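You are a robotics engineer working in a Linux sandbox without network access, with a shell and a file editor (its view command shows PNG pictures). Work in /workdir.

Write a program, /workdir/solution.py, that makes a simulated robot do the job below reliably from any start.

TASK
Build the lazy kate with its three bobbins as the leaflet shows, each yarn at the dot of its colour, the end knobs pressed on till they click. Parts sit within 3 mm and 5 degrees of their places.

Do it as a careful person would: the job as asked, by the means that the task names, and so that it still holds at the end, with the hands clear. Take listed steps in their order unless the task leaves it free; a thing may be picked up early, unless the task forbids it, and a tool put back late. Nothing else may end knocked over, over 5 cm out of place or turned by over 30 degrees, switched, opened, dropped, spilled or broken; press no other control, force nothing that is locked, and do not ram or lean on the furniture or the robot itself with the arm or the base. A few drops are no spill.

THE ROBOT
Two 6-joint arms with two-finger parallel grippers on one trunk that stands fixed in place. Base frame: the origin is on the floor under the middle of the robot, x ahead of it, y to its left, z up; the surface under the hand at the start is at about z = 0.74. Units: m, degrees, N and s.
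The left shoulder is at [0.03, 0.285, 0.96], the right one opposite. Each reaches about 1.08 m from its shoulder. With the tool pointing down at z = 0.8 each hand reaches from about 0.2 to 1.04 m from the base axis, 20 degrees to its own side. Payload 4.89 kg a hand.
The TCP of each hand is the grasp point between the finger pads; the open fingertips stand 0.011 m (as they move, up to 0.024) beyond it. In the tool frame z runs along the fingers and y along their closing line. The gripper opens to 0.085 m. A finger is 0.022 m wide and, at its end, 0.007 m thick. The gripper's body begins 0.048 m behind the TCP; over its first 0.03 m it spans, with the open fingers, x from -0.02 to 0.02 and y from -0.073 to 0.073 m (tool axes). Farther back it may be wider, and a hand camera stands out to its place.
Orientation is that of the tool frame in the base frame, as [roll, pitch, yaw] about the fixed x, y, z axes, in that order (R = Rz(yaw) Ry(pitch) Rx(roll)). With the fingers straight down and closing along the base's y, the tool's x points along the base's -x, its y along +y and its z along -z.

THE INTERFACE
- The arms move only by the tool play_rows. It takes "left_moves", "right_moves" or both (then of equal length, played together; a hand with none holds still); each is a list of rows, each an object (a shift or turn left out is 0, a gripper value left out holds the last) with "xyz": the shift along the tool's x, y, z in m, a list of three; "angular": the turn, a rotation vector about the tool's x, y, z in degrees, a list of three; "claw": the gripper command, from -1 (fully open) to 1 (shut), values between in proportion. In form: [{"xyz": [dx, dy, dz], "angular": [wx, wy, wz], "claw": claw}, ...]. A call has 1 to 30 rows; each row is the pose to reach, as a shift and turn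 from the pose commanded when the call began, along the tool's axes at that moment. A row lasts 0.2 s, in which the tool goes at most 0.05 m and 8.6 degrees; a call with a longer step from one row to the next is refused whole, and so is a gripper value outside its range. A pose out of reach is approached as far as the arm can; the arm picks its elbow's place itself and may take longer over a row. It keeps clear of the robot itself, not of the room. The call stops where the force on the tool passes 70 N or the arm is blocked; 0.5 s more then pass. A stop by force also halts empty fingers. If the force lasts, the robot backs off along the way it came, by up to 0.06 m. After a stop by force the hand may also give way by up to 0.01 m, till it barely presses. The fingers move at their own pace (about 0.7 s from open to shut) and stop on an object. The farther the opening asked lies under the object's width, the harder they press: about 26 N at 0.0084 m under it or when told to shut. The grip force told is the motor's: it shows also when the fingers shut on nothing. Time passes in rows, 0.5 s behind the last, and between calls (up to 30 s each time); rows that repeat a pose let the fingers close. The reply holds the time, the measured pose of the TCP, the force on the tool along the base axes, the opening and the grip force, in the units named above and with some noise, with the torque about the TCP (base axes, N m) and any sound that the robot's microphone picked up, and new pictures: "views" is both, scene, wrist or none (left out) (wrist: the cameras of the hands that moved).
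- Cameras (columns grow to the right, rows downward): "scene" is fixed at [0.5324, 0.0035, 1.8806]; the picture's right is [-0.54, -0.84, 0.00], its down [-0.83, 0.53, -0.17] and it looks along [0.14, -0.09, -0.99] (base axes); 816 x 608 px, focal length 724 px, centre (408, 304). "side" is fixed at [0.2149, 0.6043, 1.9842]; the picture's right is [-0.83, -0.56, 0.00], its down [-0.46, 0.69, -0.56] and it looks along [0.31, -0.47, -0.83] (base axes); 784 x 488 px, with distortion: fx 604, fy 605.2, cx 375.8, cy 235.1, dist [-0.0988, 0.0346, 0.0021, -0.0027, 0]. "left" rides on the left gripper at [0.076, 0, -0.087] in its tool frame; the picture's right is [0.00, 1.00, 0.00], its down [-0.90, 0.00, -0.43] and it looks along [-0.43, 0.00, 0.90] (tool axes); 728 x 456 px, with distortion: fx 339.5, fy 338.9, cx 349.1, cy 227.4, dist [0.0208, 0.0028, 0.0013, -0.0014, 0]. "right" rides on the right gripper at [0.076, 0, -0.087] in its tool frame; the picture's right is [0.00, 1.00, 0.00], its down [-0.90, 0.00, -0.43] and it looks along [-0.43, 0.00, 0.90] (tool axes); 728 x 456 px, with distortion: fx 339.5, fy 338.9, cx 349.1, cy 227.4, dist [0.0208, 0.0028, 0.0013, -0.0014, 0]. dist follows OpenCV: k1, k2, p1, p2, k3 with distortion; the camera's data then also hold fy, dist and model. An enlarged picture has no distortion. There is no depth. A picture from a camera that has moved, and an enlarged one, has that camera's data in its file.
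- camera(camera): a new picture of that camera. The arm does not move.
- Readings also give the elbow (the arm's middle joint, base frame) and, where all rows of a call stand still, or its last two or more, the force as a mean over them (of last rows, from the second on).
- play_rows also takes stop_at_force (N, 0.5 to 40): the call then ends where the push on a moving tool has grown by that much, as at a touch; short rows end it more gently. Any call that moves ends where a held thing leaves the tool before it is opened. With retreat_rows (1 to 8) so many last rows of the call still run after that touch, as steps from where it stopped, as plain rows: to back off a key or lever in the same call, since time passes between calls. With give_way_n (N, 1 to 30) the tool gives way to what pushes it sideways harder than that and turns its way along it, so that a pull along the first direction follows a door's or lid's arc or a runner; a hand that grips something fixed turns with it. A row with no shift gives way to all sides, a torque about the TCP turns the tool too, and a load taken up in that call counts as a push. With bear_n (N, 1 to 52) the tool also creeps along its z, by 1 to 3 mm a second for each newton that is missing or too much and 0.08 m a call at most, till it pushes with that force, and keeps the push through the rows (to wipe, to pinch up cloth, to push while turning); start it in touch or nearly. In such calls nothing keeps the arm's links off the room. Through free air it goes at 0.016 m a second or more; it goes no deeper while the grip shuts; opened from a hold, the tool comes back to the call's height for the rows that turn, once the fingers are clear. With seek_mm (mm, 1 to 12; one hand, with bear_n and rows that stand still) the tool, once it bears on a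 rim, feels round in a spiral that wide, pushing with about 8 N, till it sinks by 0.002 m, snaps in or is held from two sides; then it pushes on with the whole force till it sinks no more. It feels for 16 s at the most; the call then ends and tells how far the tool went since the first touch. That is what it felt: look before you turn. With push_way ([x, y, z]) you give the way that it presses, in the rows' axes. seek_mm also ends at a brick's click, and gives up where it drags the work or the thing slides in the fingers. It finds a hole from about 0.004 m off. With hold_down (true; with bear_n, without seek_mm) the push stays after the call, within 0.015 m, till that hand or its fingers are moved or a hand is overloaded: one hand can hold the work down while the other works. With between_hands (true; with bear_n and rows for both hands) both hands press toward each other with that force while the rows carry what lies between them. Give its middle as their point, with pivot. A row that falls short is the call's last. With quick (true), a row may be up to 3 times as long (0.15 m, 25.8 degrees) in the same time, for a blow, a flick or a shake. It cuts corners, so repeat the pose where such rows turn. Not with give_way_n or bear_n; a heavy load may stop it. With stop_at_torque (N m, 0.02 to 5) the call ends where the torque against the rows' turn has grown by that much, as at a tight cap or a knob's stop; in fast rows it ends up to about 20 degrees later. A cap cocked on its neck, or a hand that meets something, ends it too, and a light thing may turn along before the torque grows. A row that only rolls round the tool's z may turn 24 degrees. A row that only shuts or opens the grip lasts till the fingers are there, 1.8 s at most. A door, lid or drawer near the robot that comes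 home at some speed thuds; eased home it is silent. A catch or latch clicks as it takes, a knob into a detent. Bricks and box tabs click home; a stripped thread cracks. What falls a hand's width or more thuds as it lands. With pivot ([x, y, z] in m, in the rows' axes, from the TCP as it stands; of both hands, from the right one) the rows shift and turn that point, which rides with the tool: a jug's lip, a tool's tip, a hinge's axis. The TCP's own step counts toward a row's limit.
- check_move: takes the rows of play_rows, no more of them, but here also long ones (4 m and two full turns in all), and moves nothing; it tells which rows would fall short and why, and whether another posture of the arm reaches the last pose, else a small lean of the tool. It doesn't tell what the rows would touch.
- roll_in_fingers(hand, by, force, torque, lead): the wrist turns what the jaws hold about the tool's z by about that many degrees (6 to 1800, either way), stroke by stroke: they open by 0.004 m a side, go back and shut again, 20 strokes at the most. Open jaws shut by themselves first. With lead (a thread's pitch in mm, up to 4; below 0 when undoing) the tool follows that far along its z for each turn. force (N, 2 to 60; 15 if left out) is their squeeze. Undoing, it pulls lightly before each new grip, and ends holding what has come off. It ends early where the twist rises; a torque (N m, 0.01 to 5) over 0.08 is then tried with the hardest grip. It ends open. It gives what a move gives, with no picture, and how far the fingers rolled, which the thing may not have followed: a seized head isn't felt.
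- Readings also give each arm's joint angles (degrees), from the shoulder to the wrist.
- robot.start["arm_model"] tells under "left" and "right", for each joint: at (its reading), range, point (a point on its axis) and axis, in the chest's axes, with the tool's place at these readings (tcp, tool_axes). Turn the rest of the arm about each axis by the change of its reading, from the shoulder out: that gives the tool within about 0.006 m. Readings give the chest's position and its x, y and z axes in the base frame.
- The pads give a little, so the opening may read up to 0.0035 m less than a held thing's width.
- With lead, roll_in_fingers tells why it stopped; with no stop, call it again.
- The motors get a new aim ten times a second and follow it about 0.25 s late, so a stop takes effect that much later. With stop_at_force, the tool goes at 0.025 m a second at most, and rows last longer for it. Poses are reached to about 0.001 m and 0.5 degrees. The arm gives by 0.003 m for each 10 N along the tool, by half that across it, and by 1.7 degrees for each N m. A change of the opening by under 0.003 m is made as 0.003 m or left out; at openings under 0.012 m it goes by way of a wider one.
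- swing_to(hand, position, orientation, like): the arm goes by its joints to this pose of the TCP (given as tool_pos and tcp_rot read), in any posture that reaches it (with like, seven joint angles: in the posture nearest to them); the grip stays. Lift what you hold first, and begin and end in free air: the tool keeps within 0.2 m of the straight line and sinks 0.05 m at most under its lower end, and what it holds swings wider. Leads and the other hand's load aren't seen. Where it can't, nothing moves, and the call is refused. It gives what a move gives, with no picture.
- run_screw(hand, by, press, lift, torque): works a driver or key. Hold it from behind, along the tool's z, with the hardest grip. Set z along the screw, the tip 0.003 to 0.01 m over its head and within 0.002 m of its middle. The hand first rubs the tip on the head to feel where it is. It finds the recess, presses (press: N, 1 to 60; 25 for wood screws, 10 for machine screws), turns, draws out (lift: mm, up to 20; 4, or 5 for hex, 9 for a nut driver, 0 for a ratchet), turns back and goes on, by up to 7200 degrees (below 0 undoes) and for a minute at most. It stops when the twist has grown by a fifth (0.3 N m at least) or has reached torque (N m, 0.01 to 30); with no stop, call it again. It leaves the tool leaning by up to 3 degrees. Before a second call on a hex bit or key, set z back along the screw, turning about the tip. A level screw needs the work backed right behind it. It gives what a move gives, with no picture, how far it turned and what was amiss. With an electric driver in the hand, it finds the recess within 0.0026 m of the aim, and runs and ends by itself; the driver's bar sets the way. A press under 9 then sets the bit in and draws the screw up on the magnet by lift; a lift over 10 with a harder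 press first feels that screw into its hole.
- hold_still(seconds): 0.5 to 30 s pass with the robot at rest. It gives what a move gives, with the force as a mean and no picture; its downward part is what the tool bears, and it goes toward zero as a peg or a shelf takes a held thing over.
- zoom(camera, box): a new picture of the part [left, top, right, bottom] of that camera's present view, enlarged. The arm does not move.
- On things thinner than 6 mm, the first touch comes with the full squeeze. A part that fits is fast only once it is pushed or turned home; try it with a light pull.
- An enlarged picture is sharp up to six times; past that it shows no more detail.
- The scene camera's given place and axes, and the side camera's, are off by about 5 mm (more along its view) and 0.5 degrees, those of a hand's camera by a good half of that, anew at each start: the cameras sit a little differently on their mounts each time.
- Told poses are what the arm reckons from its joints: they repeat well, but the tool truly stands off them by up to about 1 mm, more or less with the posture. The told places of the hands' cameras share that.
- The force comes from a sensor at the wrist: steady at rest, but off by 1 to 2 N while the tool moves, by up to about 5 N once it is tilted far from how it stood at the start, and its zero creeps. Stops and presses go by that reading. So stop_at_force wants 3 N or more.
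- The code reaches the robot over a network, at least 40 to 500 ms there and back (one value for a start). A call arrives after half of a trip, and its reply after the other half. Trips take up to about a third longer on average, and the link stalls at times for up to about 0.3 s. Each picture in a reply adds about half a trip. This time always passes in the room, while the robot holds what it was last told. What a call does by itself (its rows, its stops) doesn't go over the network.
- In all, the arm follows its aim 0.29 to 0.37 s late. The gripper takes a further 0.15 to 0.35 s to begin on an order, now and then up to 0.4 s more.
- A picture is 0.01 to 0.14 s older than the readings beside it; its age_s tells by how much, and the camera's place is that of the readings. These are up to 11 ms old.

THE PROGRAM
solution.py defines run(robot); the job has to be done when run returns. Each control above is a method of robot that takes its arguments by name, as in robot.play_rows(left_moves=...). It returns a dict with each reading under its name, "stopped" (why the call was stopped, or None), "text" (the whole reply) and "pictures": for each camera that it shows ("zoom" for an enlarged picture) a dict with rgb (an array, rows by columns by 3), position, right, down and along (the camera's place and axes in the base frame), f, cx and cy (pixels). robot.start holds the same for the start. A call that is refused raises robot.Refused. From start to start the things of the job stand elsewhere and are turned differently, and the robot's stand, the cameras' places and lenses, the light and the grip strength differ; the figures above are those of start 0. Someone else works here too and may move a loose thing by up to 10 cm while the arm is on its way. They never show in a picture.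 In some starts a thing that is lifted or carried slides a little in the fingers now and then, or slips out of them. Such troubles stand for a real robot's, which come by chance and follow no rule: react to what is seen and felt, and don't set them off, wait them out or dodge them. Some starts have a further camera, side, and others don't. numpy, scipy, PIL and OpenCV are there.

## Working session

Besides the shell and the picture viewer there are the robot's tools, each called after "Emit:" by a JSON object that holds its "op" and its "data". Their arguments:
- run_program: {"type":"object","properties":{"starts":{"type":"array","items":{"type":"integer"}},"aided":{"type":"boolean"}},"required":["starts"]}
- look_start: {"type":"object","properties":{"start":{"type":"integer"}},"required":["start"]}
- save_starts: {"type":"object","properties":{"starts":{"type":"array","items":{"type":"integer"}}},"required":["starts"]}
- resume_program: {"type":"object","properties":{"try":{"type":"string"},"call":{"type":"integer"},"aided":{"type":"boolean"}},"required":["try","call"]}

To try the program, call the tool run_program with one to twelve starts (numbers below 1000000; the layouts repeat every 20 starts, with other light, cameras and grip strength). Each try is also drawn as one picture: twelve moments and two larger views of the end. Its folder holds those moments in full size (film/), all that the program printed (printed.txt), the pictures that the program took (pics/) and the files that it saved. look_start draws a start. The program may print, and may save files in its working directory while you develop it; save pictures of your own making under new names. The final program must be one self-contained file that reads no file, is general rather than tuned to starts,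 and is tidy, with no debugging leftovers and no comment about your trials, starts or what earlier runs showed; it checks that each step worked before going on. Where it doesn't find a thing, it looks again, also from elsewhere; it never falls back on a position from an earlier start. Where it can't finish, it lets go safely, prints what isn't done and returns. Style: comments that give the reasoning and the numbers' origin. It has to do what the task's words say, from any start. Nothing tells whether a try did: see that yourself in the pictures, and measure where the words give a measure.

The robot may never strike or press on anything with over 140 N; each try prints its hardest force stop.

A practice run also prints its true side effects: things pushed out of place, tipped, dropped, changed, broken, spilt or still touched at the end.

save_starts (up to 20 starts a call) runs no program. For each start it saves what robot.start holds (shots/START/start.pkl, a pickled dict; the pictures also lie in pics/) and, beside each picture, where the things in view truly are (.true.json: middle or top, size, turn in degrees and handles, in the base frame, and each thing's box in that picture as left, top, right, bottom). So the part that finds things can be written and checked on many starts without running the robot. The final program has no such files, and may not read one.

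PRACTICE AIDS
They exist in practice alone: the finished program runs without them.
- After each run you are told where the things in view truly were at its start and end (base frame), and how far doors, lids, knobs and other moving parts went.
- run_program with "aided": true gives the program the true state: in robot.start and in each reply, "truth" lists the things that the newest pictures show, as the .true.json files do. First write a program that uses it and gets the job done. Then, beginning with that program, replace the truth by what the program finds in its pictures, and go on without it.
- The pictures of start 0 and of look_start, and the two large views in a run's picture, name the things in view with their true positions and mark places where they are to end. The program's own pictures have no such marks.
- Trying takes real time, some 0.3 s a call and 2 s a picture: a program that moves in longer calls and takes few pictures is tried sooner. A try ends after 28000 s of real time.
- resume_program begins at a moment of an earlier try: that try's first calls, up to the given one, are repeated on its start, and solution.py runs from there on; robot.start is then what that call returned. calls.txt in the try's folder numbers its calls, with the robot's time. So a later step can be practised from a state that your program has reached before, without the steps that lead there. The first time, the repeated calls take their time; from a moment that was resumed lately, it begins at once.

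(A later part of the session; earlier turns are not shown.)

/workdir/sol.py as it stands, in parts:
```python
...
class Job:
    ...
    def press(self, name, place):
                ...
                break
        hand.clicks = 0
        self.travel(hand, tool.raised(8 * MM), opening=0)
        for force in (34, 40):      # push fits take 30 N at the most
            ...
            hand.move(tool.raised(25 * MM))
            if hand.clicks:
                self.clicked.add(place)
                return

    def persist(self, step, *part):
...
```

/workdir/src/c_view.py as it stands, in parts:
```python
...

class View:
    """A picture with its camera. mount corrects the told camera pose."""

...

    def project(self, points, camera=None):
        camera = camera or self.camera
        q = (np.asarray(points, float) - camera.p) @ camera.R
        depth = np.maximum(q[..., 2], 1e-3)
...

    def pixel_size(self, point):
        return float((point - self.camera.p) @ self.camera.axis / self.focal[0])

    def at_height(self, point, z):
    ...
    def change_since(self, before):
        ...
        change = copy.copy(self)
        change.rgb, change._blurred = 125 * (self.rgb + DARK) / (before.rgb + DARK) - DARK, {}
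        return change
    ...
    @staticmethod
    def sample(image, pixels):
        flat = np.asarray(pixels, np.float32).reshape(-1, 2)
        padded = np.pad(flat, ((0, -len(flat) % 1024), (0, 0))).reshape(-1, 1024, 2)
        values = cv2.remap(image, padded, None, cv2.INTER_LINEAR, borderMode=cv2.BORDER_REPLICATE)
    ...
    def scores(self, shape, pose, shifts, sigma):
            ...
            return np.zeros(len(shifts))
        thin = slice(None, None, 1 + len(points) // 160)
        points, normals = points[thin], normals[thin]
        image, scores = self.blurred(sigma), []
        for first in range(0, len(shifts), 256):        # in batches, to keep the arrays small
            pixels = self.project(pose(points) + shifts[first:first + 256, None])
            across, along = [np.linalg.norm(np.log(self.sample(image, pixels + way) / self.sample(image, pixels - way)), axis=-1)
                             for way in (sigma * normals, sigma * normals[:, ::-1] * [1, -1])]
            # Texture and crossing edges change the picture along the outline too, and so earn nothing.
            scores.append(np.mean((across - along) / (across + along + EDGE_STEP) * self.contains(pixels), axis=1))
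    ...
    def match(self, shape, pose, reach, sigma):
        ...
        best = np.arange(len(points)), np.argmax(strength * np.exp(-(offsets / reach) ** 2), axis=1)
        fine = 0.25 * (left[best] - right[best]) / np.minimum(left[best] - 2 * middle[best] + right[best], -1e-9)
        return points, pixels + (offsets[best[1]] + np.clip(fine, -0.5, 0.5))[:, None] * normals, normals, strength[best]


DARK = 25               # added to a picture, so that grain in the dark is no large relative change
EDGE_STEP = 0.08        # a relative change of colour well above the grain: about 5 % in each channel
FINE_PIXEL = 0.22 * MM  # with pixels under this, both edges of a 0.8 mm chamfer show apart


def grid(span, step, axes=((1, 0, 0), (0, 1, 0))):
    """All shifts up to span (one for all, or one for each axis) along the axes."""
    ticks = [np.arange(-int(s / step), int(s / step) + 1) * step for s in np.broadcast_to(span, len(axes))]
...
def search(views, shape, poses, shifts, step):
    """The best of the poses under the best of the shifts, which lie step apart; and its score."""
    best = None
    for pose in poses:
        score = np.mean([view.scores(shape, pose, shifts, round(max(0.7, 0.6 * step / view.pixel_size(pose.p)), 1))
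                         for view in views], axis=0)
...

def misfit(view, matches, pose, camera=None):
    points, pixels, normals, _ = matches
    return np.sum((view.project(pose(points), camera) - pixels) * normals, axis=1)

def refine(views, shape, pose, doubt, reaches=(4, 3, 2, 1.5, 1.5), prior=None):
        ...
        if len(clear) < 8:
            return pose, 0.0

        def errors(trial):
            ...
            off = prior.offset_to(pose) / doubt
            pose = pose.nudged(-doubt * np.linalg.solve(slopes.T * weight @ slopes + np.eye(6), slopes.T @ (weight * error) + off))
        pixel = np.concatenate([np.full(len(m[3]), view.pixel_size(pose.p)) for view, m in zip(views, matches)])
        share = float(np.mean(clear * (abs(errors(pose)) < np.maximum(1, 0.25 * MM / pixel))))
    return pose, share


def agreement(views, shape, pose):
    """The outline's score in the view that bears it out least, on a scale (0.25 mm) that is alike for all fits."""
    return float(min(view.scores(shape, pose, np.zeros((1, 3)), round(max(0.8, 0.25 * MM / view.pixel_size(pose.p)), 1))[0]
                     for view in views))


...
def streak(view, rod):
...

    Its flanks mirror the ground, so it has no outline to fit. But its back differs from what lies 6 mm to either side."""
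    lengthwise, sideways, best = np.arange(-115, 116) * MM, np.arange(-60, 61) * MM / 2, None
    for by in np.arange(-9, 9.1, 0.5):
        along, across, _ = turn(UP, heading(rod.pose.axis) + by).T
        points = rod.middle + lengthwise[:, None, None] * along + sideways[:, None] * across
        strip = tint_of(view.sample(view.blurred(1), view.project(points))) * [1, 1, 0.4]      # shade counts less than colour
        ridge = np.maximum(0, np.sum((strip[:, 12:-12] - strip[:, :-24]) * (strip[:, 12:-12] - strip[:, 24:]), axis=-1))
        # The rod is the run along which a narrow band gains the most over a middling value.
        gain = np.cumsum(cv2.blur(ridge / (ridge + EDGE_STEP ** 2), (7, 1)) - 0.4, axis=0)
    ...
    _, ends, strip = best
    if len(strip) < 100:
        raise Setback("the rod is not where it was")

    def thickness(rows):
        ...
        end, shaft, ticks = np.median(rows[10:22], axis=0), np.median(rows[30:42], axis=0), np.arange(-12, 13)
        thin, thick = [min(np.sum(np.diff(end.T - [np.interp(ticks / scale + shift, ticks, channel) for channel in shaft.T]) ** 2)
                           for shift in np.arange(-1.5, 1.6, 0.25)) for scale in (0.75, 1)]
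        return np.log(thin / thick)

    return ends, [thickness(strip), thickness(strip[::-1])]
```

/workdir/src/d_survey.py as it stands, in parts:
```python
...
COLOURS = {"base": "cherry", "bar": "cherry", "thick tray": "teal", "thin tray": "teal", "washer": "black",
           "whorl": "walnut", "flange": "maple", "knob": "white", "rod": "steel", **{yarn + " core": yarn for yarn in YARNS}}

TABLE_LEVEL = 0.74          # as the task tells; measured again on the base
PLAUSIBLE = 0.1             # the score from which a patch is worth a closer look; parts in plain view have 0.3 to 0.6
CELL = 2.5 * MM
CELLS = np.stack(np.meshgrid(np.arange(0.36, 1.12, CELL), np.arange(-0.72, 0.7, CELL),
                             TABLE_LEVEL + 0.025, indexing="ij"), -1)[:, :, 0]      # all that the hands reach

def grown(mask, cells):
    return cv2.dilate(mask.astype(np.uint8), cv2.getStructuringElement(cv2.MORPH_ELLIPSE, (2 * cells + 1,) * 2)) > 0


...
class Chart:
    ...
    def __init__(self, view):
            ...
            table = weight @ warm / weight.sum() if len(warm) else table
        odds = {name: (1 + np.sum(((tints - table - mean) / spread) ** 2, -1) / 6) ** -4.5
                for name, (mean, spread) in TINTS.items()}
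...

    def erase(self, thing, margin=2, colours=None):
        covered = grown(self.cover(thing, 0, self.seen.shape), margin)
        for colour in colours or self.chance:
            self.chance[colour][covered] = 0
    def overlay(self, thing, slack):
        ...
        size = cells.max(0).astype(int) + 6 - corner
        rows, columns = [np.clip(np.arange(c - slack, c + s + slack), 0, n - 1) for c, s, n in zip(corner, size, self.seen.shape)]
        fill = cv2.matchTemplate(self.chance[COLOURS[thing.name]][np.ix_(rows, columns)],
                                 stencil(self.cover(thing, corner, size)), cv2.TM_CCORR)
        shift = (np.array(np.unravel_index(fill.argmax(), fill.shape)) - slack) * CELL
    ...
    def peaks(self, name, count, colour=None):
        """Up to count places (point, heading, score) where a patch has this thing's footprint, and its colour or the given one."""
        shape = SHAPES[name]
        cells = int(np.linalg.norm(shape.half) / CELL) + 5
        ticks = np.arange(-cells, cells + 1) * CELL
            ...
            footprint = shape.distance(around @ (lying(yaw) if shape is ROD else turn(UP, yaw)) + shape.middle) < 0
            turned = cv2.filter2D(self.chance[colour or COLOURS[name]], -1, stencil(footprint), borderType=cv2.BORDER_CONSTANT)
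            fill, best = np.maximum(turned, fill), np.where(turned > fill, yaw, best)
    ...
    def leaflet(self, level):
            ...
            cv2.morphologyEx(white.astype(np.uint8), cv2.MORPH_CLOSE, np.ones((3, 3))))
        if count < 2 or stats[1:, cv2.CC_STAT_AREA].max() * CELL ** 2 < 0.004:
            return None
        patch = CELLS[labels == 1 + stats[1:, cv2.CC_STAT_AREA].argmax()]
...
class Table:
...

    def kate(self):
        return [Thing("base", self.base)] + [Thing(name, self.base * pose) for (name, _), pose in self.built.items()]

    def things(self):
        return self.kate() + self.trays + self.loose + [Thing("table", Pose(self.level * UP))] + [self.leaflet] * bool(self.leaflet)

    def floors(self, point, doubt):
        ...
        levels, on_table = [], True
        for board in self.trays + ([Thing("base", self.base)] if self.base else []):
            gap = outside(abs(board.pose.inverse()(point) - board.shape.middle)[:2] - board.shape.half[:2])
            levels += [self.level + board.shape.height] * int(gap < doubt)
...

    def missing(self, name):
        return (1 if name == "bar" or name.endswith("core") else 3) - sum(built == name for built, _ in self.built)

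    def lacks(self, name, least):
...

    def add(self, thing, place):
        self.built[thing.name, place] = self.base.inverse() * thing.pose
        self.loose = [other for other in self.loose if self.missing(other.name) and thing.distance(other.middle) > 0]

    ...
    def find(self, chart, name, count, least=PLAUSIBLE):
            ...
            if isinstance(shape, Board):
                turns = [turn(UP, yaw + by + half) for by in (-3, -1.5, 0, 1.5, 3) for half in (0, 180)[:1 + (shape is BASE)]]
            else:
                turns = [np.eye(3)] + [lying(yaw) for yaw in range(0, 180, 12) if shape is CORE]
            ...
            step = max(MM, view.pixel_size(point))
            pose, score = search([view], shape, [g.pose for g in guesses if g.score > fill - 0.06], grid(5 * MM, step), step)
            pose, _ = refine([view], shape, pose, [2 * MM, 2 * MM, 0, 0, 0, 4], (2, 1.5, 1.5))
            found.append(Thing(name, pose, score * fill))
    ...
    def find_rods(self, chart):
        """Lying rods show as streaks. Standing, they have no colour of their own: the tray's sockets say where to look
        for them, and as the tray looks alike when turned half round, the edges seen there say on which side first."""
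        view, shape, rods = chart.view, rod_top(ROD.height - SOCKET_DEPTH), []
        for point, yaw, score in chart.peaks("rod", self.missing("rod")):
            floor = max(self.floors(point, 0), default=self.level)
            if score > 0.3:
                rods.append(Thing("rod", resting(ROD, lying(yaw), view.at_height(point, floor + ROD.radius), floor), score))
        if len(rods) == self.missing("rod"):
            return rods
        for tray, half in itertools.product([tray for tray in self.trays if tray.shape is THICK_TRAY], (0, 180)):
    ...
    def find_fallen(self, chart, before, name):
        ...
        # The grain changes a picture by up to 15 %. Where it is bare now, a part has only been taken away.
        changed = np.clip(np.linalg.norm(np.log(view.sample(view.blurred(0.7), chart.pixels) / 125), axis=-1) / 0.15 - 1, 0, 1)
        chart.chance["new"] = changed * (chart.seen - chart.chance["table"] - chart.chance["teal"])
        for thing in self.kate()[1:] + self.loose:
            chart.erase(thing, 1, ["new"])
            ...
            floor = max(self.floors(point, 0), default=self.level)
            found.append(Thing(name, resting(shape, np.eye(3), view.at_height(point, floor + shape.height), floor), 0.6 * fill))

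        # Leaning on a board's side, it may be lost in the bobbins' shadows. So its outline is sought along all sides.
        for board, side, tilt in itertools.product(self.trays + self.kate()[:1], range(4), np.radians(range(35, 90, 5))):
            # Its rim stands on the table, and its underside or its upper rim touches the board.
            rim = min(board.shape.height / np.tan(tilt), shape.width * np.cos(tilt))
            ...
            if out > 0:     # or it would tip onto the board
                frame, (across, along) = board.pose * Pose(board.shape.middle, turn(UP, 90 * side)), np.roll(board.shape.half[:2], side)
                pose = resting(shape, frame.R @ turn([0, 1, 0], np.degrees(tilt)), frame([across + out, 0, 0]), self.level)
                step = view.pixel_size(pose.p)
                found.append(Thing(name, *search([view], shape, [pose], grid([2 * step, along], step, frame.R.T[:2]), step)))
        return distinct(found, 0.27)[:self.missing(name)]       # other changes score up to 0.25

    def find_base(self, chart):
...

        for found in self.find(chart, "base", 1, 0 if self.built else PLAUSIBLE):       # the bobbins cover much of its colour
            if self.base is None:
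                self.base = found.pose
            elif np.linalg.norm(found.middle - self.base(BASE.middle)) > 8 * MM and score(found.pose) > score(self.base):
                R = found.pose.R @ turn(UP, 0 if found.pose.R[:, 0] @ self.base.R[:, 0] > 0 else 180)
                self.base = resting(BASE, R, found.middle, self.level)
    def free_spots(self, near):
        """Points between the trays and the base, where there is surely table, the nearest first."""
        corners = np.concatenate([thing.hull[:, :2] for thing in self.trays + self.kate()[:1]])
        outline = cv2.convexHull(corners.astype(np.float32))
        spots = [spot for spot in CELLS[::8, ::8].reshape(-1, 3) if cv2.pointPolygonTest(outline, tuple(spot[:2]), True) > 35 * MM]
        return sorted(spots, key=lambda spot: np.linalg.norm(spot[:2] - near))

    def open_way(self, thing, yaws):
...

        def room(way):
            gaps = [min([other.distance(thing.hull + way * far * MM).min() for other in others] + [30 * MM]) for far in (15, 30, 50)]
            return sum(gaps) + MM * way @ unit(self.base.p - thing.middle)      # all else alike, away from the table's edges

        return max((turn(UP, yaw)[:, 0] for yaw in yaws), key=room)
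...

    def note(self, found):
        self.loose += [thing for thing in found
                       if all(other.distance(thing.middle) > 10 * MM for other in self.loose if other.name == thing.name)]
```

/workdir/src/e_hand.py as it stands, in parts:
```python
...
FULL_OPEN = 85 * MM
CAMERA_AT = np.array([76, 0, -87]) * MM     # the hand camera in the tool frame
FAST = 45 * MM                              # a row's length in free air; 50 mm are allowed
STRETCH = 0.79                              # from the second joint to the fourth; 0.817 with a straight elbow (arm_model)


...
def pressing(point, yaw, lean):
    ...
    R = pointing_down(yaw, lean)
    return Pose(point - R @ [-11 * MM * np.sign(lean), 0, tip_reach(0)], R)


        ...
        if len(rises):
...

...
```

```bash
cd /workdir; cut -c1-220 runs/041_start256/log.txt | grep -v "fit \|look " | sed -n '1,200p' | tail -60; echo; grep "draw_out" runs/040_start242/log.txt | cut -c1-250
```

```text
   r 635.2 fly [ 0.7104 -0.0185  1.0101] e [-0.5  0.4 -0.6] [-0.   0.3  0.1] F [-0.5, -0.2, 0.9] w 0.0847 {'opening': 0.085} 
   r 639.2 fly [ 0.7231 -0.0074  0.9553] e [-0.  -0.6 -0.7] [ 0.1 -0.1 -0.1] F [-0.4, 0.1, 0.0] w 0.0847 {'opening': 0.085} 
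   r 642.5 fly [ 0.7472 -0.046   0.9425] e [ 0.1  0.2 -1. ] [-0.1  0.2 -0.1] F [-0.4, 0.6, 1.3] w 0.0847 {'opening': 0.085} 
   r 645.8 fly [ 0.7231 -0.0184  0.9553] e [-0.  -0.1 -0.7] [-0.1  0.   0.4] F [0.3, 0.1, -0.1] w 0.0847 {'opening': 0.085} 
   r 649.1 fly [ 0.6389 -0.0129  0.9268] e [ 0.1  0.5 -0.1] [-0.3  0.  -0.1] F [-0.5, 0.7, -0.6] w 0.0847 {'opening': 0.085} 
    calibrate (array([ 0.5946, -1.2741,  1.3726]), array([0.1377, 0.1917, 0.0009]), array([ 0.7235, -0.0112,  0.7727]), -54.679683371107195)
   r 653.4 fly [ 0.33 -0.55  1.12] e [-0.7  0.1 -1.6] [ 0.3 -0.2 -0.1] F [-0.8, 0.2, 0.5] w 0.0847 {'opening': None} 
   l 657.5 fly [ 0.7001 -0.0112  1.0108] e [2.1 1.  2. ] [-0.   0.1  0.3] F [0.4, 0.1, 0.1] w 0.0851 {'opening': 0.085} 
   l 660.6 fly [ 0.7202 -0.006   0.9545] e [1.3 0.5 1.8] [ 0.  -0.   0.2] F [0.6, 0.0, 0.1] w 0.0851 {'opening': 0.085} 
   l 663.9 fly [0.738  0.027  0.9417] e [1.2 0.1 0.8] [-0.  -0.2 -0.1] F [1.6, -1.3, -0.6] w 0.0851 {'opening': 0.085} 
   l 667.2 fly [ 0.7202 -0.017   0.9545] e [0.4 0.5 0.6] [-0.2 -0.2  0.2] F [0.8, 0.2, 0.2] w 0.0851 {'opening': 0.085} 
   l 670.5 fly [ 0.636  -0.0115  0.926 ] e [0.6 0.  0.4] [ 0.2 -0.1 -0.1] F [-0.6, 1.5, 0.4] w 0.0851 {'opening': 0.085} 
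    calibrate (array([1.1461, 0.5352, 2.0197]), array([ 0.0202,  0.0741, -0.7201]), array([ 0.7232, -0.0106,  0.7718]), -54.30065458280562)
   l 674.8 fly [0.33 0.55 1.12] e [-0.2  0.1 -0.9] [-0.2 -0.2 -0.3] F [1.2, -0.6, -0.5] w 0.0851 {'opening': None} 
    prepare (['red', 'yellow', 'blue'], np.float64(0.7398126512068418), 'base [ 0.718 -0.014  0.756] 1.00 | thick tray [0.712 0.291 0.754] 0.45 | thin tray [ 0.707 -0.357  0.746] 0.60 | rod [0.734 0.212 0.822] 0.06 | rod
    look_round base [ 0.718 -0.014  0.756] 1.00 | rod [0.668 0.067 0.827] 1.00 | rod [ 0.723 -0.011  0.827] 1.00 | rod [ 0.779 -0.088  0.827] 1.00 | washer [0.668 0.067 0.776] 1.00 | washer [ 0.723 -0.011  0.776] 1.00 | 
== add ['flange', 2]
    options left yaw 40 lean 15 rating 24.5 gap -3.8
    options right yaw -80 lean 0 rating 24.2 gap -5.9
    options right yaw -80 lean 0 rating 24.2 gap -5.9
   r 690.0 fly [ 0.7163 -0.0546  0.9535] e [-0.1 -0.2 -0.3] [-0.2  0.1 -0.2] F [-0.1, 0.4, -0.4] w 0.0679 {'opening': np.float64(0.068)} 
!! locate the flange is not where it was
!! pick the flange is not where it was
!! add the flange is not where it was
   r 697.8 fly [ 0.33 -0.55  1.12] e [ 0.4 -1.3 -0.5] [ 0.2 -0.2  0. ] F [0.1, 0.4, 0.1] w 0.0679 {'opening': None} 
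    look_round base [ 0.718 -0.014  0.756] 1.00 | rod [0.668 0.067 0.827] 1.00 | rod [ 0.723 -0.011  0.827] 1.00 | rod [ 0.779 -0.088  0.827] 1.00 | washer [0.668 0.067 0.776] 1.00 | washer [ 0.723 -0.011  0.776] 1.00 | 
== add ['flange', 2]
    options left yaw 40 lean 15 rating 24.5 gap -3.8
    options right yaw -80 lean 0 rating 24.2 gap -5.9
    options right yaw -80 lean 0 rating 24.2 gap -5.9
   r 709.4 fly [ 0.7163 -0.0546  0.9535] e [-0.5 -0.  -1.3] [-0.1  0.4  0.3] F [-0.3, 0.0, 0.0] w 0.0679 {'opening': np.float64(0.068)} 
!! locate the flange is not where it was
!! pick the flange is not where it was
!! add the flange is not where it was
   r 717.4 fly [ 0.33 -0.55  1.12] e [-0.7 -0.7 -1.2] [-0.1  0.  -0.1] F [-0.3, 0.4, 0.4] w 0.0679 {'opening': None} 
   r 723.5 fly [ 0.7277 -0.0068  1.1304] e [-0.4 -0.   0.2] [-0.   0.2 -0.1] F [-1.1, 0.3, 0.4] w 0.0679 {'opening': None} 
    look_round base [ 0.719 -0.015  0.756] 1.00 | rod [0.669 0.066 0.827] 1.00 | rod [ 0.724 -0.011  0.827] 1.00 | rod [ 0.779 -0.089  0.827] 1.00 | washer [0.669 0.066 0.776] 1.00 | washer [ 0.724 -0.011  0.776] 1.00 | 
== add ['flange', 2]
    options left yaw 40 lean 15 rating 23.8 gap -3.7
    options right yaw 40 lean 15 rating 23.8 gap -3.7
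    options right yaw 40 lean 15 rating 23.8 gap -3.7
   r 731.8 fly [ 0.7124 -0.0578  0.9535] e [ 0.3  1.4 -0.6] [-0.1  0.1  0.1] F [0.0, 0.8, 0.1] w 0.0679 {'opening': np.float64(0.068)} 
    locate flange [ 0.7124 -0.0567  0.7904] axis [-0.16 -0.46  0.88]
    options right yaw 31 lean 42 rating 12.1 gap 3.1
   r 739.8 hover_over [ 0.7058 -0.0681  0.8493] e [ 0.3  0.4 -0.5] [ 0.2 -0.2  0.1] F [-1.8, 0.8, -0.6] w 0.0679  
    locate flange [ 0.712  -0.0565  0.7906] axis [-0.14 -0.46  0.88]
    options right yaw 31 lean 42 rating 12.1 gap 3.3
   r 747.6 hover_over [ 0.7057 -0.0679  0.8498] e [0.4 0.5 0.1] [-0.1 -0.  -0.2] F [-1.1, 0.6, -0.1] w 0.0679  
   r 750.2 pick [ 0.7057 -0.0679  0.805 ] e [ 0.3  0.6 -0. ] [-0.1 -0.  -0.2] F [-1.2, 1.1, -1.2] w 0.0679 {'stop_at_force': 8} 
   r 752.5 pick [ 0.7058 -0.0677  0.805 ] e [ 0.1  0.3 -0. ] [-0.1 -0.  -0.1] F [-1.3, 1.2, -0.9] w 0.0556 {'opening': 0} 
   r 754.5 pick [ 0.6958 -0.0849  0.808 ] e [-0.2  0.1 -0.3] [-0.  -0.  -0.1] F [-1.8, 1.8, -1.5] w 0.0556  
    pick [-1.  -0.  14.2] [-14.8  -0. ]
   r 757.8 fly [ 0.8051 -0.0736  0.9563] e [-0.2  0.  -0.1] [0.1 0.  0.2] F [-0.6, 0.5, -0.9] w 0.0556 {'opening': None} 
    gauge [-1.3  0.1 14.9] [-14.9  -0.5] yaw 180.0
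   r 760.0 poise [ 0.7734 -0.0908  0.9388] e [ 0.3 -0.4 -0. ] [0.1 0.1 0.3] F [0.3, -0.4, 0.0] w 0.0556  
   r 765.3 lower [ 0.7735 -0.091   0.8879] e [0.1 0.5 1.6] [ 0.  -0.1  0.1] F [-1.0, 0.0, 2.1] w 0.0556 {'stop_at_force': 7} 
    lower depth 37.3 of 39.0 off [-0.2 -0.3]
   r 767.4 release [ 0.7735 -0.0908  0.9535] e [ 0.5  0.2 -0.7] [ 0.  -0.   0.1] F [-0.7, 0.6, -0.4] w 0.0689 {'opening': np.float64(0.068)} 
   r 771.5 fly [ 0.33 -0.55  1.12] e [-1.1  1.  -1.6] [ 0.2 -0.1  0.1] F [0.7, 0.1, 0.6] w 0.0689 {'opening': None} 
RSS [['VmHWM:', '267280'], ['VmRSS:', '226952']] CPU 48.258129884

== draw_out []
   r 446.9 draw_out [ 0.6941 -0.0874  0.8074] e [ 0.9 -0.4  7.8] [-0.1  0.  -0. ] F [-0.4, 0.5, -0.5] w 0.0 {'stop_at_force': 4} ["stopped in row 15 (right hand): the force on the tool changed by as much as was asked; the commanded pose now lies on t
   r 450.2 draw_out [ 0.677  -0.1345  0.8152] e [ -0.3  -0.1 -12.1] [ 0.1 -0.1  0.1] F [-1.1, 1.4, -0.5] w 0.0 {'bear_n': 5, 'push_way': [-0.7058715706786809, 0.0012362856114764842, 0.7083387588615343]} 
```

```bash
cd /workdir && python build.py && awk '{ if (length($0)>120) a++; if (length($0)>130) b++; if (length($0)>140) c++ } END {print a,b,c,NR}' sol.py; echo; grep -l "click at" runs/0{10,11,2?,30,31,32,33,34}_*/printed.txt 2>/dev/null | wc -l; for f in runs/*/log.txt; do n=$(grep -c "== press" $f); [ $n -gt 0 ] && echo "$f $n $(grep -c "press .*stop_at_force': 34" $f) $(grep -c "press .*stop_at_force': 40" $f) $(grep -c "heard.*snap" $f) $(grep " press " $f | grep -c "heard.*snap")"; done | awk '{n+=$2;a+=$3;b+=$4;c+=$5;d+=$6; if ($2!=$6 || $4>0) print} END {print n,a,b,c,d}'; grep -h -o "heard[^']*" runs/*/log.txt | sed 's/[0-9.]\+/N/g' | sort | uniq -c | sort -rn | head; which black yapf autopep8 pycodestyle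 2>/dev/null
```

```text
71 26 6 1685

27
runs/009_start29/log.txt 3 0 0 1 1
runs/009_start39/log.txt 5 0 0 3 3
145 113 0 141 141
    141 heard: snap
     33 heard: thud
      4 heard: thud, thud
```

```bash
cd /workdir && cp -r src src_041 && python - <<'E'
from ed import sub
sub('f_job.py','''        hand.clicks = 0
        self.travel(hand, tool.raised(8 * MM), opening=0)''','''        self.travel(hand, tool.raised(8 * MM), opening=0)''')
sub('f_job.py','''            if hand.clicks:
                self.clicked.add(place)
                return
''','''            if self.left.clicks + self.right.clicks > len(self.clicked):
                self.clicked.add(place)
                return
        raise Setback("the knob did not click")
''')
E
python build.py && cp sol.py sol_pretidy.py && for f in src/[a-y]_*.py; do awk -v f=$f '{ if (length($0)>120) print f":"NR": "length($0) }' $f; done | tr '\n' ' '
```

```text
src/b_shapes.py:49: 122 src/b_shapes.py:145: 121 src/c_view.py:91: 129 src/c_view.py:114: 121 src/c_view.py:166: 131 src/c_view.py:174: 123 src/c_view.py:195: 122 src/c_view.py:200: 126 src/c_view.py:216: 130 src/d_survey.py:21: 125 src/d_survey.py:83: 130 src/d_survey.py:90: 131 src/d_survey.py:98: 127 src/d_survey.py:160: 132 src/d_survey.py:201: 126 src/d_survey.py:213: 125 src/d_survey.py:225: 124 src/d_survey.py:239: 127 src/d_survey.py:245: 128 src/d_survey.py:248: 121 src/d_survey.py:253: 136 src/d_survey.py:254: 123 src/d_survey.py:256: 125 src/d_survey.py:266: 126 src/d_survey.py:269: 121 src/d_survey.py:277: 131 src/d_survey.py:285: 133 src/d_survey.py:286: 125 src/d_survey.py:316: 122 src/e_hand.py:8: 122 src/e_hand.py:49: 129 src/e_hand.py:55: 121 src/e_hand.py:60: 127 src/e_hand.py:119: 131 src/e_hand.py:122: 122 src/e_hand.py:133: 121 src/e_hand.py:150: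 121 src/e_hand.py:165: 123 src/e_hand.py:193: 143 src/e_hand.py:209: 125 src/e_hand.py:211: 121 src/f_job.py:13: 125 src/f_job.py:34: 131 src/f_job.py:36: 122 src/f_job.py:96: 137 src/f_job.py:105: 135 src/f_job.py:148: 126 src/f_job.py:155: 126 src/f_job.py:165: 137 src/f_job.py:166: 127 src/f_job.py:170: 134 src/f_job.py:183: 128 src/f_job.py:203: 123 src/f_job.py:241: 121 src/f_job.py:244: 133 src/f_job.py:257: 134 src/f_job.py:297: 141 src/f_job.py:305: 123 src/f_job.py:344: 122 src/f_job.py:349: 122 src/f_job.py:358: 139 src/f_job.py:364: 125 src/f_job.py:385: 131 src/f_job.py:388: 187 src/f_job.py:404: 136 src/f_job.py:432: 134 src/f_job.py:496: 133 src/f_job.py:595: 152 src/f_job.py:648: 131 src/f_job.py:654: 145 src/f_job.py:662: 152 
```

```bash
cd /workdir && python - <<'E'
from ed import sub
s=open('src/a_head.py').read()
open('src/a_head.py','w').write('''"""Build the lazy kate as its leaflet shows.

The leaflet's order is: the three rods into the base, thin ends up; over each rod a washer, a whorl, the wound
core of its dot's colour and a flange; the top bar over all three; and a knob on each rod, pressed till it clicks.

The scene camera tells roughly where each part is, by its colour and outline. A bore finds a rod only from 1 to
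3 mm off, which is less than the cameras' mounts are off. So the hand cameras are first calibrated on the base.
They then measure each part by fitting its outline to the edges in enlarged pictures: before it is gripped, in the
fingers, and in its place. The last stretch of each approach is felt by force.

A check that fails raises Setback. The job then looks round afresh and tries that step again.
"""

'''+s)
sub('a_head.py','''def turn(axis, degrees):
''','''def turn(axis, degrees):
    """The rotation matrix about an axis."""
''')
sub('a_head.py','''def heading(v):
''','''def heading(v):
    """The direction of v in the plan, in degrees from x."""
''')
sub('a_head.py','''    if np.linalg.norm(axis) < 1e-9:
''','''    if np.linalg.norm(axis) < 1e-9:     # in line: any axis across them will do
''')

# shapes
sub('b_shapes.py','''def segment(a, b, spacing=4 * MM):
''','''def segment(a, b, spacing=4 * MM):
    """Points and tangents along a straight edge."""
''')
sub('b_shapes.py','''def joined(curves):
    return''','''def joined(curves):
    """The points and the tangents of several curves as one."""
    return''')
sub('b_shapes.py','''            end_on = unit(eye - z * UP)[2] * np.sign(z - self.middle[2]) > 0.35
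''','''            end_on = unit(eye - z * UP)[2] * np.sign(z - self.middle[2]) > 0.35     # over 20 degrees above that face
''')
sub('b_shapes.py','''                facing = [np.sum((nr * out + nz * UP) * (eye - points), 1) > 0 for nr, nz in normals[max(i - 1, 0):i + 1]]
''','''                faces = normals[max(i - 1, 0):i + 1]        # the two that meet in this corner
                facing = [np.sum((nr * out + nz * UP) * (eye - points), 1) > 0 for nr, nz in faces]
''')
sub('b_shapes.py','''    def squashed(self, *by):
''','''    def squashed(self, *by):
        """The same part, its outline scaled along its axes: rubber gives in a grip."""
''')
sub('b_shapes.py','''    def outline(self, eye, fine):
        curves = []
        if eye[2] > 0:''','''    def outline(self, eye, fine):
        """Points and tangents of the circles, and of each edge of a face that is turned toward eye."""
        curves = []
        if eye[2] > 0:''')
sub('b_shapes.py','''    def distance(self, points):
        return outside(np.moveaxis''','''    def distance(self, points):
        """Signed distance to the box."""
        return outside(np.moveaxis''')
sub('b_shapes.py','''def outside(gaps):
''','''def outside(gaps):
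    """The signed distance to a box, from the signed gaps along its axes."""
''')
sub('b_shapes.py','''KNOB = Turned((0, 0), (9, -1.8), (11.5, -6.8), (11.5, -18.9), (7.9, -22), (4.2, -22), (3, -21), smooth=(2,), sunk=(5, 6))
''','''KNOB = Turned((0, 0), (9, -1.8), (11.5, -6.8), (11.5, -18.9), (7.9, -22), (4.2, -22), (3, -21),
              smooth=(2,), sunk=(5, 6))
''')
sub('b_shapes.py','''DOTS = PLACES + [0, -42.1 * MM, 0]
''','''DOTS = PLACES + [0, -42.1 * MM, 0]                               # the coloured dot before each hole
''')
sub('b_shapes.py','''LEAFLET_LEAN = 60
''','''LEAFLET_LEAN = 60                     # degrees from level
''')
sub('b_shapes.py','''class Thing:
    def __init__''','''class Thing:
    """A named shape at a pose. score tells how surely it was seen there."""

    def __init__''')

# views
sub('c_view.py','''DARK = 25               # added to a picture, so that grain in the dark is no large relative change
EDGE_STEP = 0.08        # a relative change of colour well above the grain: about 5 % in each channel
FINE_PIXEL = 0.22 * MM  # with pixels under this, both edges of a 0.8 mm chamfer show apart


''','')
sub('c_view.py','''class View:
''','''DARK = 25               # added to a picture, so that grain in the dark is no large relative change
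EDGE_STEP = 0.08        # a relative change of colour well above the grain: about 5 % in each channel
FINE_PIXEL = 0.22 * MM  # with pixels under this, both edges of a 0.8 mm chamfer show apart


class View:
''')
sub('c_view.py','''    def project(self, points, camera=None):
''','''    def project(self, points, camera=None):
        """The points' pixels, by OpenCV's lens model."""
''')
sub('c_view.py','''    def pixel_size(self, point):
''','''    def pixel_size(self, point):
        """How wide a pixel is (m) at the point's depth."""
''')
sub('c_view.py','''    def sample(image, pixels):
''','''    def sample(image, pixels):
        """The image's values between its pixels. remap takes only short rows, so the list is folded."""
''')
sub('c_view.py','''        thin = slice(None, None, 1 + len(points) // 160)
''','''        thin = slice(None, None, 1 + len(points) // 160)       # more points cost time and tell no more
''')
sub('c_view.py','''        image, scores = self.blurred(sigma), []
        for first''','''        image, scores = self.blurred(sigma), []

        def contrast(pixels, way):
            return np.linalg.norm(np.log(self.sample(image, pixels + way) / self.sample(image, pixels - way)), axis=-1)

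        for first''')
sub('c_view.py','''            across, along = [np.linalg.norm(np.log(self.sample(image, pixels + way) / self.sample(image, pixels - way)), axis=-1)
                             for way in (sigma * normals, sigma * normals[:, ::-1] * [1, -1])]
''','''            across, along = contrast(pixels, sigma * normals), contrast(pixels, sigma * normals[:, ::-1] * [1, -1])
''')
sub('c_view.py','''        fine = 0.25 * (left[best] - right[best]) / np.minimum(left[best] - 2 * middle[best] + right[best], -1e-9)
        return points, pixels + (offsets[best[1]] + np.clip(fine, -0.5, 0.5))[:, None] * normals, normals, strength[best]
''','''        # A parabola through three slopes places the edge between the samples.
        fine = 0.25 * (left[best] - right[best]) / np.minimum(left[best] - 2 * middle[best] + right[best], -1e-9)
        found = offsets[best[1]] + np.clip(fine, -0.5, 0.5)
        return points, pixels + found[:, None] * normals, normals, strength[best]
''')
sub('c_view.py','''    """The best of the poses under the best of the shifts, which lie step apart; and its score."""
''','''    """The best of the poses under the best of the shifts, which lie step apart; and its score.

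    The pictures are blurred by a good half of a step, so that no edge slips between two shifts."""
''')
sub('c_view.py','''def misfit(view, matches, pose, camera=None):
''','''def misfit(view, matches, pose, camera=None):
    """How far (pixels) each outline point lies across from the edge that it was matched to."""
''')
sub('c_view.py','''            pose = pose.nudged(-doubt * np.linalg.solve(slopes.T * weight @ slopes + np.eye(6), slopes.T @ (weight * error) + off))
''','''            step = np.linalg.solve(slopes.T * weight @ slopes + np.eye(6), slopes.T @ (weight * error) + off)
            pose = pose.nudged(-doubt * step)
''')
sub('c_view.py','''    return float(min(view.scores(shape, pose, np.zeros((1, 3)), round(max(0.8, 0.25 * MM / view.pixel_size(pose.p)), 1))[0]
                     for view in views))
''','''    sigmas = [round(max(0.8, 0.25 * MM / view.pixel_size(pose.p)), 1) for view in views]
    return float(min(view.scores(shape, pose, np.zeros((1, 3)), sigma)[0] for view, sigma in zip(views, sigmas)))
''')
sub('c_view.py','''    Its flanks mirror the ground, so it has no outline to fit. But its back differs from what lies 6 mm to either side."""
''','''    Its flanks mirror the ground, so it has no outline to fit. But its back differs from what lies 6 mm to either
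    side. The picture is sampled in strips along the rod, 1 mm a row and 0.5 mm a column."""
''')
sub('c_view.py','''        strip = tint_of(view.sample(view.blurred(1), view.project(points))) * [1, 1, 0.4]      # shade counts less than colour
        ridge = np.maximum(0, np.sum((strip[:, 12:-12] - strip[:, :-24]) * (strip[:, 12:-12] - strip[:, 24:]), axis=-1))
''','''        strip = tint_of(view.sample(view.blurred(1), view.project(points))) * [1, 1, 0.4]      # shade counts less
        ridge = np.maximum(0, np.sum((strip[:, 12:-12] - strip[:, :-24]) * (strip[:, 12:-12] - strip[:, 24:]), axis=-1))
''')
sub('c_view.py','''    if len(strip) < 100:
''','''    if len(strip) < 100:        # two thirds of a rod
''')
sub('c_view.py','''        thin, thick = [min(np.sum(np.diff(end.T - [np.interp(ticks / scale + shift, ticks, channel) for channel in shaft.T]) ** 2)
                           for shift in np.arange(-1.5, 1.6, 0.25)) for scale in (0.75, 1)]
        return np.log(thin / thick)
''','''
        def mismatch(scale, shift):
            scaled = [np.interp(ticks / scale + shift, ticks, channel) for channel in shaft.T]
            return np.sum(np.diff(end.T - scaled) ** 2)

        thin, thick = [min(mismatch(scale, shift) for shift in np.arange(-1.5, 1.6, 0.25)) for scale in (0.75, 1)]
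        return np.log(thin / thick)
''')
E
grep -n "refine(" src/*.py | cut -c1-160; grep -n "prior\|share" src/*.py | cut -c1-140
```

```text
src/c_view.py:155:def refine(views, shape, pose, doubt, reaches=(4, 3, 2, 1.5, 1.5), prior=None):
src/c_view.py:194:    pose, _ = refine(views, shape, pose, doubt, np.geomspace(reach, 1.5, 5).round(1))
src/d_survey.py:214:            pose, _ = refine([view], shape, pose, [2 * MM, 2 * MM, 0, 0, 0, 4], (2, 1.5, 1.5))
src/c_view.py:155:def refine(views, shape, pose, doubt, reaches=(4, 3, 2, 1.5, 1.5), prior=None):
src/c_view.py:156:    """Fit the outline to the edges. doubt: how far (3 x m, 3 x degrees) the prior pose may be off.
src/c_view.py:158:    Returns the pose and the share of its outline that lies on edges."""
src/c_view.py:159:    prior = prior or pose
src/c_view.py:161:    share = 0.0
src/c_view.py:176:            off = prior.offset_to(pose) / doubt
src/c_view.py:180:        share = float(np.mean(clear * (abs(errors(pose)) < np.maximum(1, 0.25 * MM / pixel))))
src/c_view.py:181:    return pose, share
```

```bash
cd /workdir && python - <<'E'
from ed import sub
sub('c_view.py','''def refine(views, shape, pose, doubt, reaches=(4, 3, 2, 1.5, 1.5), prior=None):
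    """Fit the outline to the edges. doubt: how far (3 x m, 3 x degrees) the prior pose may be off.

    Returns the pose and the share of its outline that lies on edges."""
    prior = prior or pose
    doubt = np.array(doubt, float) * np.repeat([1, np.radians(1)], 3) + 1e-7
    share = 0.0
''','''def refine(views, shape, prior, doubt, reaches):
    """The pose that fits the outline to the edges, which are sought within each of the reaches (pixels) in turn.

    doubt: how far (3 x m, 3 x degrees) the prior pose may be off."""
    pose, doubt = prior, np.array(doubt, float) * np.repeat([1, np.radians(1)], 3) + 1e-7
''')
sub('c_view.py','''            return pose, 0.0
''','''            break
''')
sub('c_view.py','''        pixel = np.concatenate([np.full(len(m[3]), view.pixel_size(pose.p)) for view, m in zip(views, matches)])
        share = float(np.mean(clear * (abs(errors(pose)) < np.maximum(1, 0.25 * MM / pixel))))
    return pose, share
''','''    return pose
''')
sub('c_view.py','''    pose, _ = refine(views''','''    pose = refine(views''')
sub('d_survey.py','''            pose, _ = refine([view]''','''            pose = refine([view]''')

D='d_survey.py'
sub(D,'''           "whorl": "walnut", "flange": "maple", "knob": "white", "rod": "steel", **{yarn + " core": yarn for yarn in YARNS}}
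''','''           "whorl": "walnut", "flange": "maple", "knob": "white", "rod": "steel",
           **{yarn + " core": yarn for yarn in YARNS}}
''')
sub(D,'''CELL = 2.5 * MM
''','''CELL = 2.5 * MM             # about 1.5 pixels of the scene camera
''')
sub(D,'''def grown(mask, cells):
    return''','''def grown(mask, cells):
    """The mask, widened by so many cells all round."""
    return''')
sub(D,'''        odds = {name: (1''','''        # Student's t law, whose long tails allow for glints and shade.
        odds = {name: (1''')
sub(D,'''    def erase(self, thing, margin=2, colours=None):
''','''    def erase(self, thing, margin=2, colours=None):
        """Take a known thing off the chart, so that it is not mistaken for a part."""
''')
sub(D,'''        rows, columns = [np.clip(np.arange(c - slack, c + s + slack), 0, n - 1) for c, s, n in zip(corner, size, self.seen.shape)]
''','''        rows, columns = [np.clip(np.arange(c - slack, c + s + slack), 0, n - 1)
                         for c, s, n in zip(corner, size, self.seen.shape)]
''')
sub(D,'''        """Up to count places (point, heading, score) where a patch has this thing's footprint, and its colour or the given one."""
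        shape = SHAPES[name]
''','''        """Up to count patches (point, heading, score) of this thing's footprint, in its colour or the given one."""
        shape, chance = SHAPES[name], self.chance[colour or COLOURS[name]]
''')
sub(D,'''cv2.filter2D(self.chance[colour or COLOURS[name]], -1,''','''cv2.filter2D(chance, -1,''')
sub(D,'''CELL ** 2 < 0.004:
''','''CELL ** 2 < 0.004:       # ten times a knob's patch
''')
sub(D,'''    def kate(self):
''','''    def kate(self):
        """The base, and what is built on it."""
''')
sub(D,'''        return self.kate() + self.trays + self.loose + [Thing("table", Pose(self.level * UP))] + [self.leaflet] * bool(self.leaflet)
''','''        leaflet = [self.leaflet] if self.leaflet else []
        return self.kate() + self.trays + self.loose + [Thing("table", Pose(self.level * UP))] + leaflet
''')
sub(D,'''    def missing(self, name):
''','''    def missing(self, name):
        """How many such parts are still to be built in."""
''')
sub(D,'''    def add(self, thing, place):
''','''    def add(self, thing, place):
        """Count a part as built in."""
''')
sub(D,'''                turns = [turn(UP, yaw + by + half) for by in (-3, -1.5, 0, 1.5, 3) for half in (0, 180)[:1 + (shape is BASE)]]
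''','''                halves = (0, 180) if shape is BASE else (0,)        # only the base has a front
                turns = [turn(UP, yaw + by + half) for by in (-3, -1.5, 0, 1.5, 3) for half in halves]
''')
sub(D,'''            pose, score = search([view], shape, [g.pose for g in guesses if g.score > fill - 0.06], grid(5 * MM, step), step)
''','''            likely = [guess.pose for guess in guesses if guess.score > fill - 0.06]
            pose, score = search([view], shape, likely, grid(5 * MM, step), step)
''')
sub(D,'''        """Lying rods show as streaks. Standing, they have no colour of their own: the tray's sockets say where to look
        for them, and as the tray looks alike when turned half round, the edges seen there say on which side first."""
''','''        """Lying rods show as streaks. Standing, they have no colour of their own, so the tray's sockets say where to
        look. The tray looks alike when turned half round: the edges seen at the sockets say on which side first."""
''')
sub(D,'''            if score > 0.3:
                rods.append(Thing("rod", resting(ROD, lying(yaw), view.at_height(point, floor + ROD.radius), floor), score))
''','''            if score > 0.3:
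                middle = view.at_height(point, floor + ROD.radius)
                rods.append(Thing("rod", resting(ROD, lying(yaw), middle, floor), score))
''')
sub(D,'''        changed = np.clip(np.linalg.norm(np.log(view.sample(view.blurred(0.7), chart.pixels) / 125), axis=-1) / 0.15 - 1, 0, 1)
        chart.chance["new"] = changed * (chart.seen - chart.chance["table"] - chart.chance["teal"])
''','''        change = np.linalg.norm(np.log(view.sample(view.blurred(0.7), chart.pixels) / GREY), axis=-1)
        covered = chart.seen - chart.chance["table"] - chart.chance["teal"]
        chart.chance["new"] = np.clip(change / 0.15 - 1, 0, 1) * covered
''')
sub('c_view.py','''change._blurred = 125 * (''','''change._blurred = GREY * (''')
sub('c_view.py','''EDGE_STEP = 0.08 ''','''GREY = 125              # stands for "no change" where two pictures are compared
EDGE_STEP = 0.08 ''')
sub(D,'''            found.append(Thing(name, resting(shape, np.eye(3), view.at_height(point, floor + shape.height), floor), 0.6 * fill))

        # Leaning on a board's side, it may be lost in the bobbins' shadows. So its outline is sought along all sides.
        for board, side, tilt in itertools.product(self.trays + self.kate()[:1], range(4), np.radians(range(35, 90, 5))):
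''','''            pose = resting(shape, np.eye(3), view.at_height(point, floor + shape.height), floor)
            found.append(Thing(name, pose, 0.6 * fill))

        # Leaning on a board's side, it may be lost in the bobbins' shadows. So its outline is sought along all sides.
        for board, side, tilt in itertools.product(self.boards(), range(4), np.radians(range(35, 90, 5))):
''')
sub(D,'''                frame, (across, along) = board.pose * Pose(board.shape.middle, turn(UP, 90 * side)), np.roll(board.shape.half[:2], side)
                pose = resting(shape, frame.R @ turn([0, 1, 0], np.degrees(tilt)), frame([across + out, 0, 0]), self.level)
                step = view.pixel_size(pose.p)
                found.append(Thing(name, *search([view], shape, [pose], grid([2 * step, along], step, frame.R.T[:2]), step)))
        return distinct(found, 0.27)[:self.missing(name)]       # other changes score up to 0.25
''','''                frame = board.pose * Pose(board.shape.middle, turn(UP, 90 * side))
                across, along = np.roll(board.shape.half[:2], side)
                R = frame.R @ turn([0, 1, 0], np.degrees(tilt))
                pose = resting(shape, R, frame([across + out, 0, 0]), self.level)
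                step = view.pixel_size(pose.p)
                shifts = grid([2 * step, along], step, frame.R.T[:2])
                found.append(Thing(name, *search([view], shape, [pose], shifts, step)))
        return distinct(found, 0.27)[:self.missing(name)]       # shadows and taken parts score up to 0.25
''')
sub(D,'''    def things(self):
''','''    def boards(self):
        """What a part may lie on, other than the table."""
        return self.trays + ([Thing("base", self.base)] if self.base else [])

    def things(self):
''')
sub(D,'''        for board in self.trays + ([Thing("base", self.base)] if self.base else []):
''','''        for board in self.boards():
''')
sub(D,'''        for found in self.find(chart, "base", 1, 0 if self.built else PLAUSIBLE):       # the bobbins cover much of its colour
            if self.base is None:
                self.base = found.pose
            elif np.linalg.norm(found.middle - self.base(BASE.middle)) > 8 * MM and score(found.pose) > score(self.base):
                R =''','''        for found in self.find(chart, "base", 1, 0 if self.built else PLAUSIBLE):   # bobbins cover much of its colour
            if self.base is None:
                self.base = found.pose
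            moved = np.linalg.norm(found.middle - self.base(BASE.middle)) > 8 * MM
            if moved and score(found.pose) > score(self.base):
                R =''')
sub(D,'''        corners = np.concatenate([thing.hull[:, :2] for thing in self.trays + self.kate()[:1]])
        outline = cv2.convexHull(corners.astype(np.float32))
        spots = [spot for spot in CELLS[::8, ::8].reshape(-1, 3) if cv2.pointPolygonTest(outline, tuple(spot[:2]), True) > 35 * MM]
''','''        outline = cv2.convexHull(np.concatenate([board.hull[:, :2] for board in self.boards()]).astype(np.float32))
        spots = [spot for spot in CELLS[::8, ::8].reshape(-1, 3)
                 if cv2.pointPolygonTest(outline, tuple(spot[:2]), True) > 35 * MM]
''')
sub(D,'''        def room(way):
            gaps = [min([other.distance(thing.hull + way * far * MM).min() for other in others] + [30 * MM]) for far in (15, 30, 50)]
            return sum(gaps) + MM * way @ unit(self.base.p - thing.middle)      # all else alike, away from the table's edges
''','''        def gap(shift):
            return min([other.distance(thing.hull + shift).min() for other in others] + [30 * MM])

        def room(way):
            inward = way @ unit(self.base.p - thing.middle)     # all else alike, away from the table's edges
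            return sum(gap(way * far * MM) for far in (15, 30, 50)) + MM * inward
''')
sub(D,'''    def note(self, found):
        self.loose += [thing for thing in found
                       if all(other.distance(thing.middle) > 10 * MM for other in self.loose if other.name == thing.name)]
''','''    def note(self, found):
        """List those of the found parts that are not listed yet."""
        def listed(thing):
            return any(other.name == thing.name and other.distance(thing.middle) <= 10 * MM for other in self.loose)

        self.loose += [thing for thing in found if not listed(thing)]
''')

H='e_hand.py'
sub(H,'''STRETCH = 0.79                              # from the second joint to the fourth; 0.817 with a straight elbow (arm_model)
''','''STRETCH = 0.79                              # from the second joint to the fourth; by arm_model 0.817 at the most
''')
sub(H,'''    return Pose(point - R @ [-11 * MM * np.sign(lean), 0, tip_reach(0)], R)
''','''    return Pose(point - R @ [-HALF_FINGER * np.sign(lean), 0, tip_reach(0)], R)
''')
sub(H,'''CAMERA_AT = np''','''HALF_FINGER = 11 * MM                       # a finger is 22 mm wide
CAMERA_AT = np''')
sub(H,'''        lattice = np.array(list(itertools.product(*[np.linspace(*ends, min(8, 2 + int(s / 6))) for ends, s in zip(span, size)])))
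''','''        ticks = [np.linspace(*ends, min(8, 2 + int(length / 6))) for ends, length in zip(span, size)]
        lattice = np.array(list(itertools.product(*ticks)))
''')
sub(H,'''    """The least gap between the gripper, on its way straight down to this pose, and those things that reach up to it."""
''','''    """The least gap between the gripper, on its way straight down to this pose, and the things that reach up to it."""
''')
sub(H,'''        rises = np.arange(0, top - points[:, 2].min() - 1.5 * MM, 8 * MM)[:, None, None] * UP      # heights are good to 1.5 mm
''','''        overlap = top - points[:, 2].min() - 1.5 * MM       # heights are good to 1.5 mm
        rises = np.arange(0, overlap, 8 * MM)[:, None, None] * UP
''')
sub(H,'''class Hand:
    def __init__''','''class Hand:
    """One arm with its gripper and camera."""

    def __init__''')
sub(H,'''        self.clicks = 0
        self.read''','''        self.clicks = 0             # heard during this hand's moves
        self.read''')
sub(H,'''        self.mount = Pose()
''','''        self.mount = Pose()         # how the camera sits off its told place
''')
sub(H,'''        self.clicks += sum(line.startswith("heard") and ("snap" in line or "click" in line) for line in reply["text"].splitlines())
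''','''        sounds = [line for line in reply["text"].splitlines() if line.startswith("heard")]
        self.clicks += sum("snap" in sound or "click" in sound for sound in sounds)
''')
sub(H,'''        """Poses that lead from the aim through the targets, 8 degrees and a step (one, or one a target) apart at most."""
''','''        """Poses from the aim through the targets, at most 8 degrees and a step (one, or one a target) apart."""
''')
sub(H,'''        astray = self.reply["stopped"] or np.linalg.norm(error[:3]) > 8 * MM or np.linalg.norm(error[3:]) > np.radians(2)
''','''        off, turned = np.linalg.norm(error[:3]), np.degrees(np.linalg.norm(error[3:]))
        astray = self.reply["stopped"] or off > 8 * MM or turned > 2
''')
sub(H,'''        return np.array([self.reply[self.side + "_force"][2], self.reply[self.side + "_wrist_torque"] @ self.pose.R[:, 1]])
''','''        force, torque = self.reply[self.side + "_force"], self.reply[self.side + "_wrist_torque"]
        return np.array([force[2], torque @ self.pose.R[:, 1]])
''')
sub(H,'''abs(error[5]) < within / 0.1:
''','''abs(error[5]) < within / 0.1:     # the bar's ends are 0.1 m out
''')
sub(H,'''        return self.overreach(pose) < 30 * MM and "fall short" not in self.robot.check_move(**{self.side + "_moves": [self.row(pose)]})["text"]
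''','''        """The robot's own word on it, where there is any hope."""
        if self.overreach(pose) >= 30 * MM:
            return False
        return "fall short" not in self.robot.check_move(**{self.side + "_moves": [self.row(pose)]})["text"]
''')
sub(H,'''            picture = self.robot.zoom(camera=self.side, box=np.r_[middle - half, middle + half].tolist())["pictures"]["zoom"]
        view = View(picture, self.mount)
        view.blockers = [(box, self.pose * at) for box, at in gripper(round(self.opening / MM))[0][4 if at_load else 1:]]
''','''            box = np.r_[middle - half, middle + half].tolist()
            picture = self.robot.zoom(camera=self.side, box=box)["pictures"]["zoom"]
        view = View(picture, self.mount)
        boxes = gripper(round(self.opening / MM))[0][4 if at_load else 1:]      # only the fingers can hide a load
        view.blockers = [(box, self.pose * at) for box, at in boxes]
''')
E
python build.py && python -c "import sol" && for f in src/[a-e]_*.py; do awk -v f=$f '{ if (length($0)>120) print f":"NR": "length($0)": "$0 }' $f; done
```

```text
src/e_hand.py:139: 121:         return {"xyz": relative.p.tolist(), "angular": Rotation.from_matrix(relative.R).as_rotvec(degrees=True).tolist()}
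```

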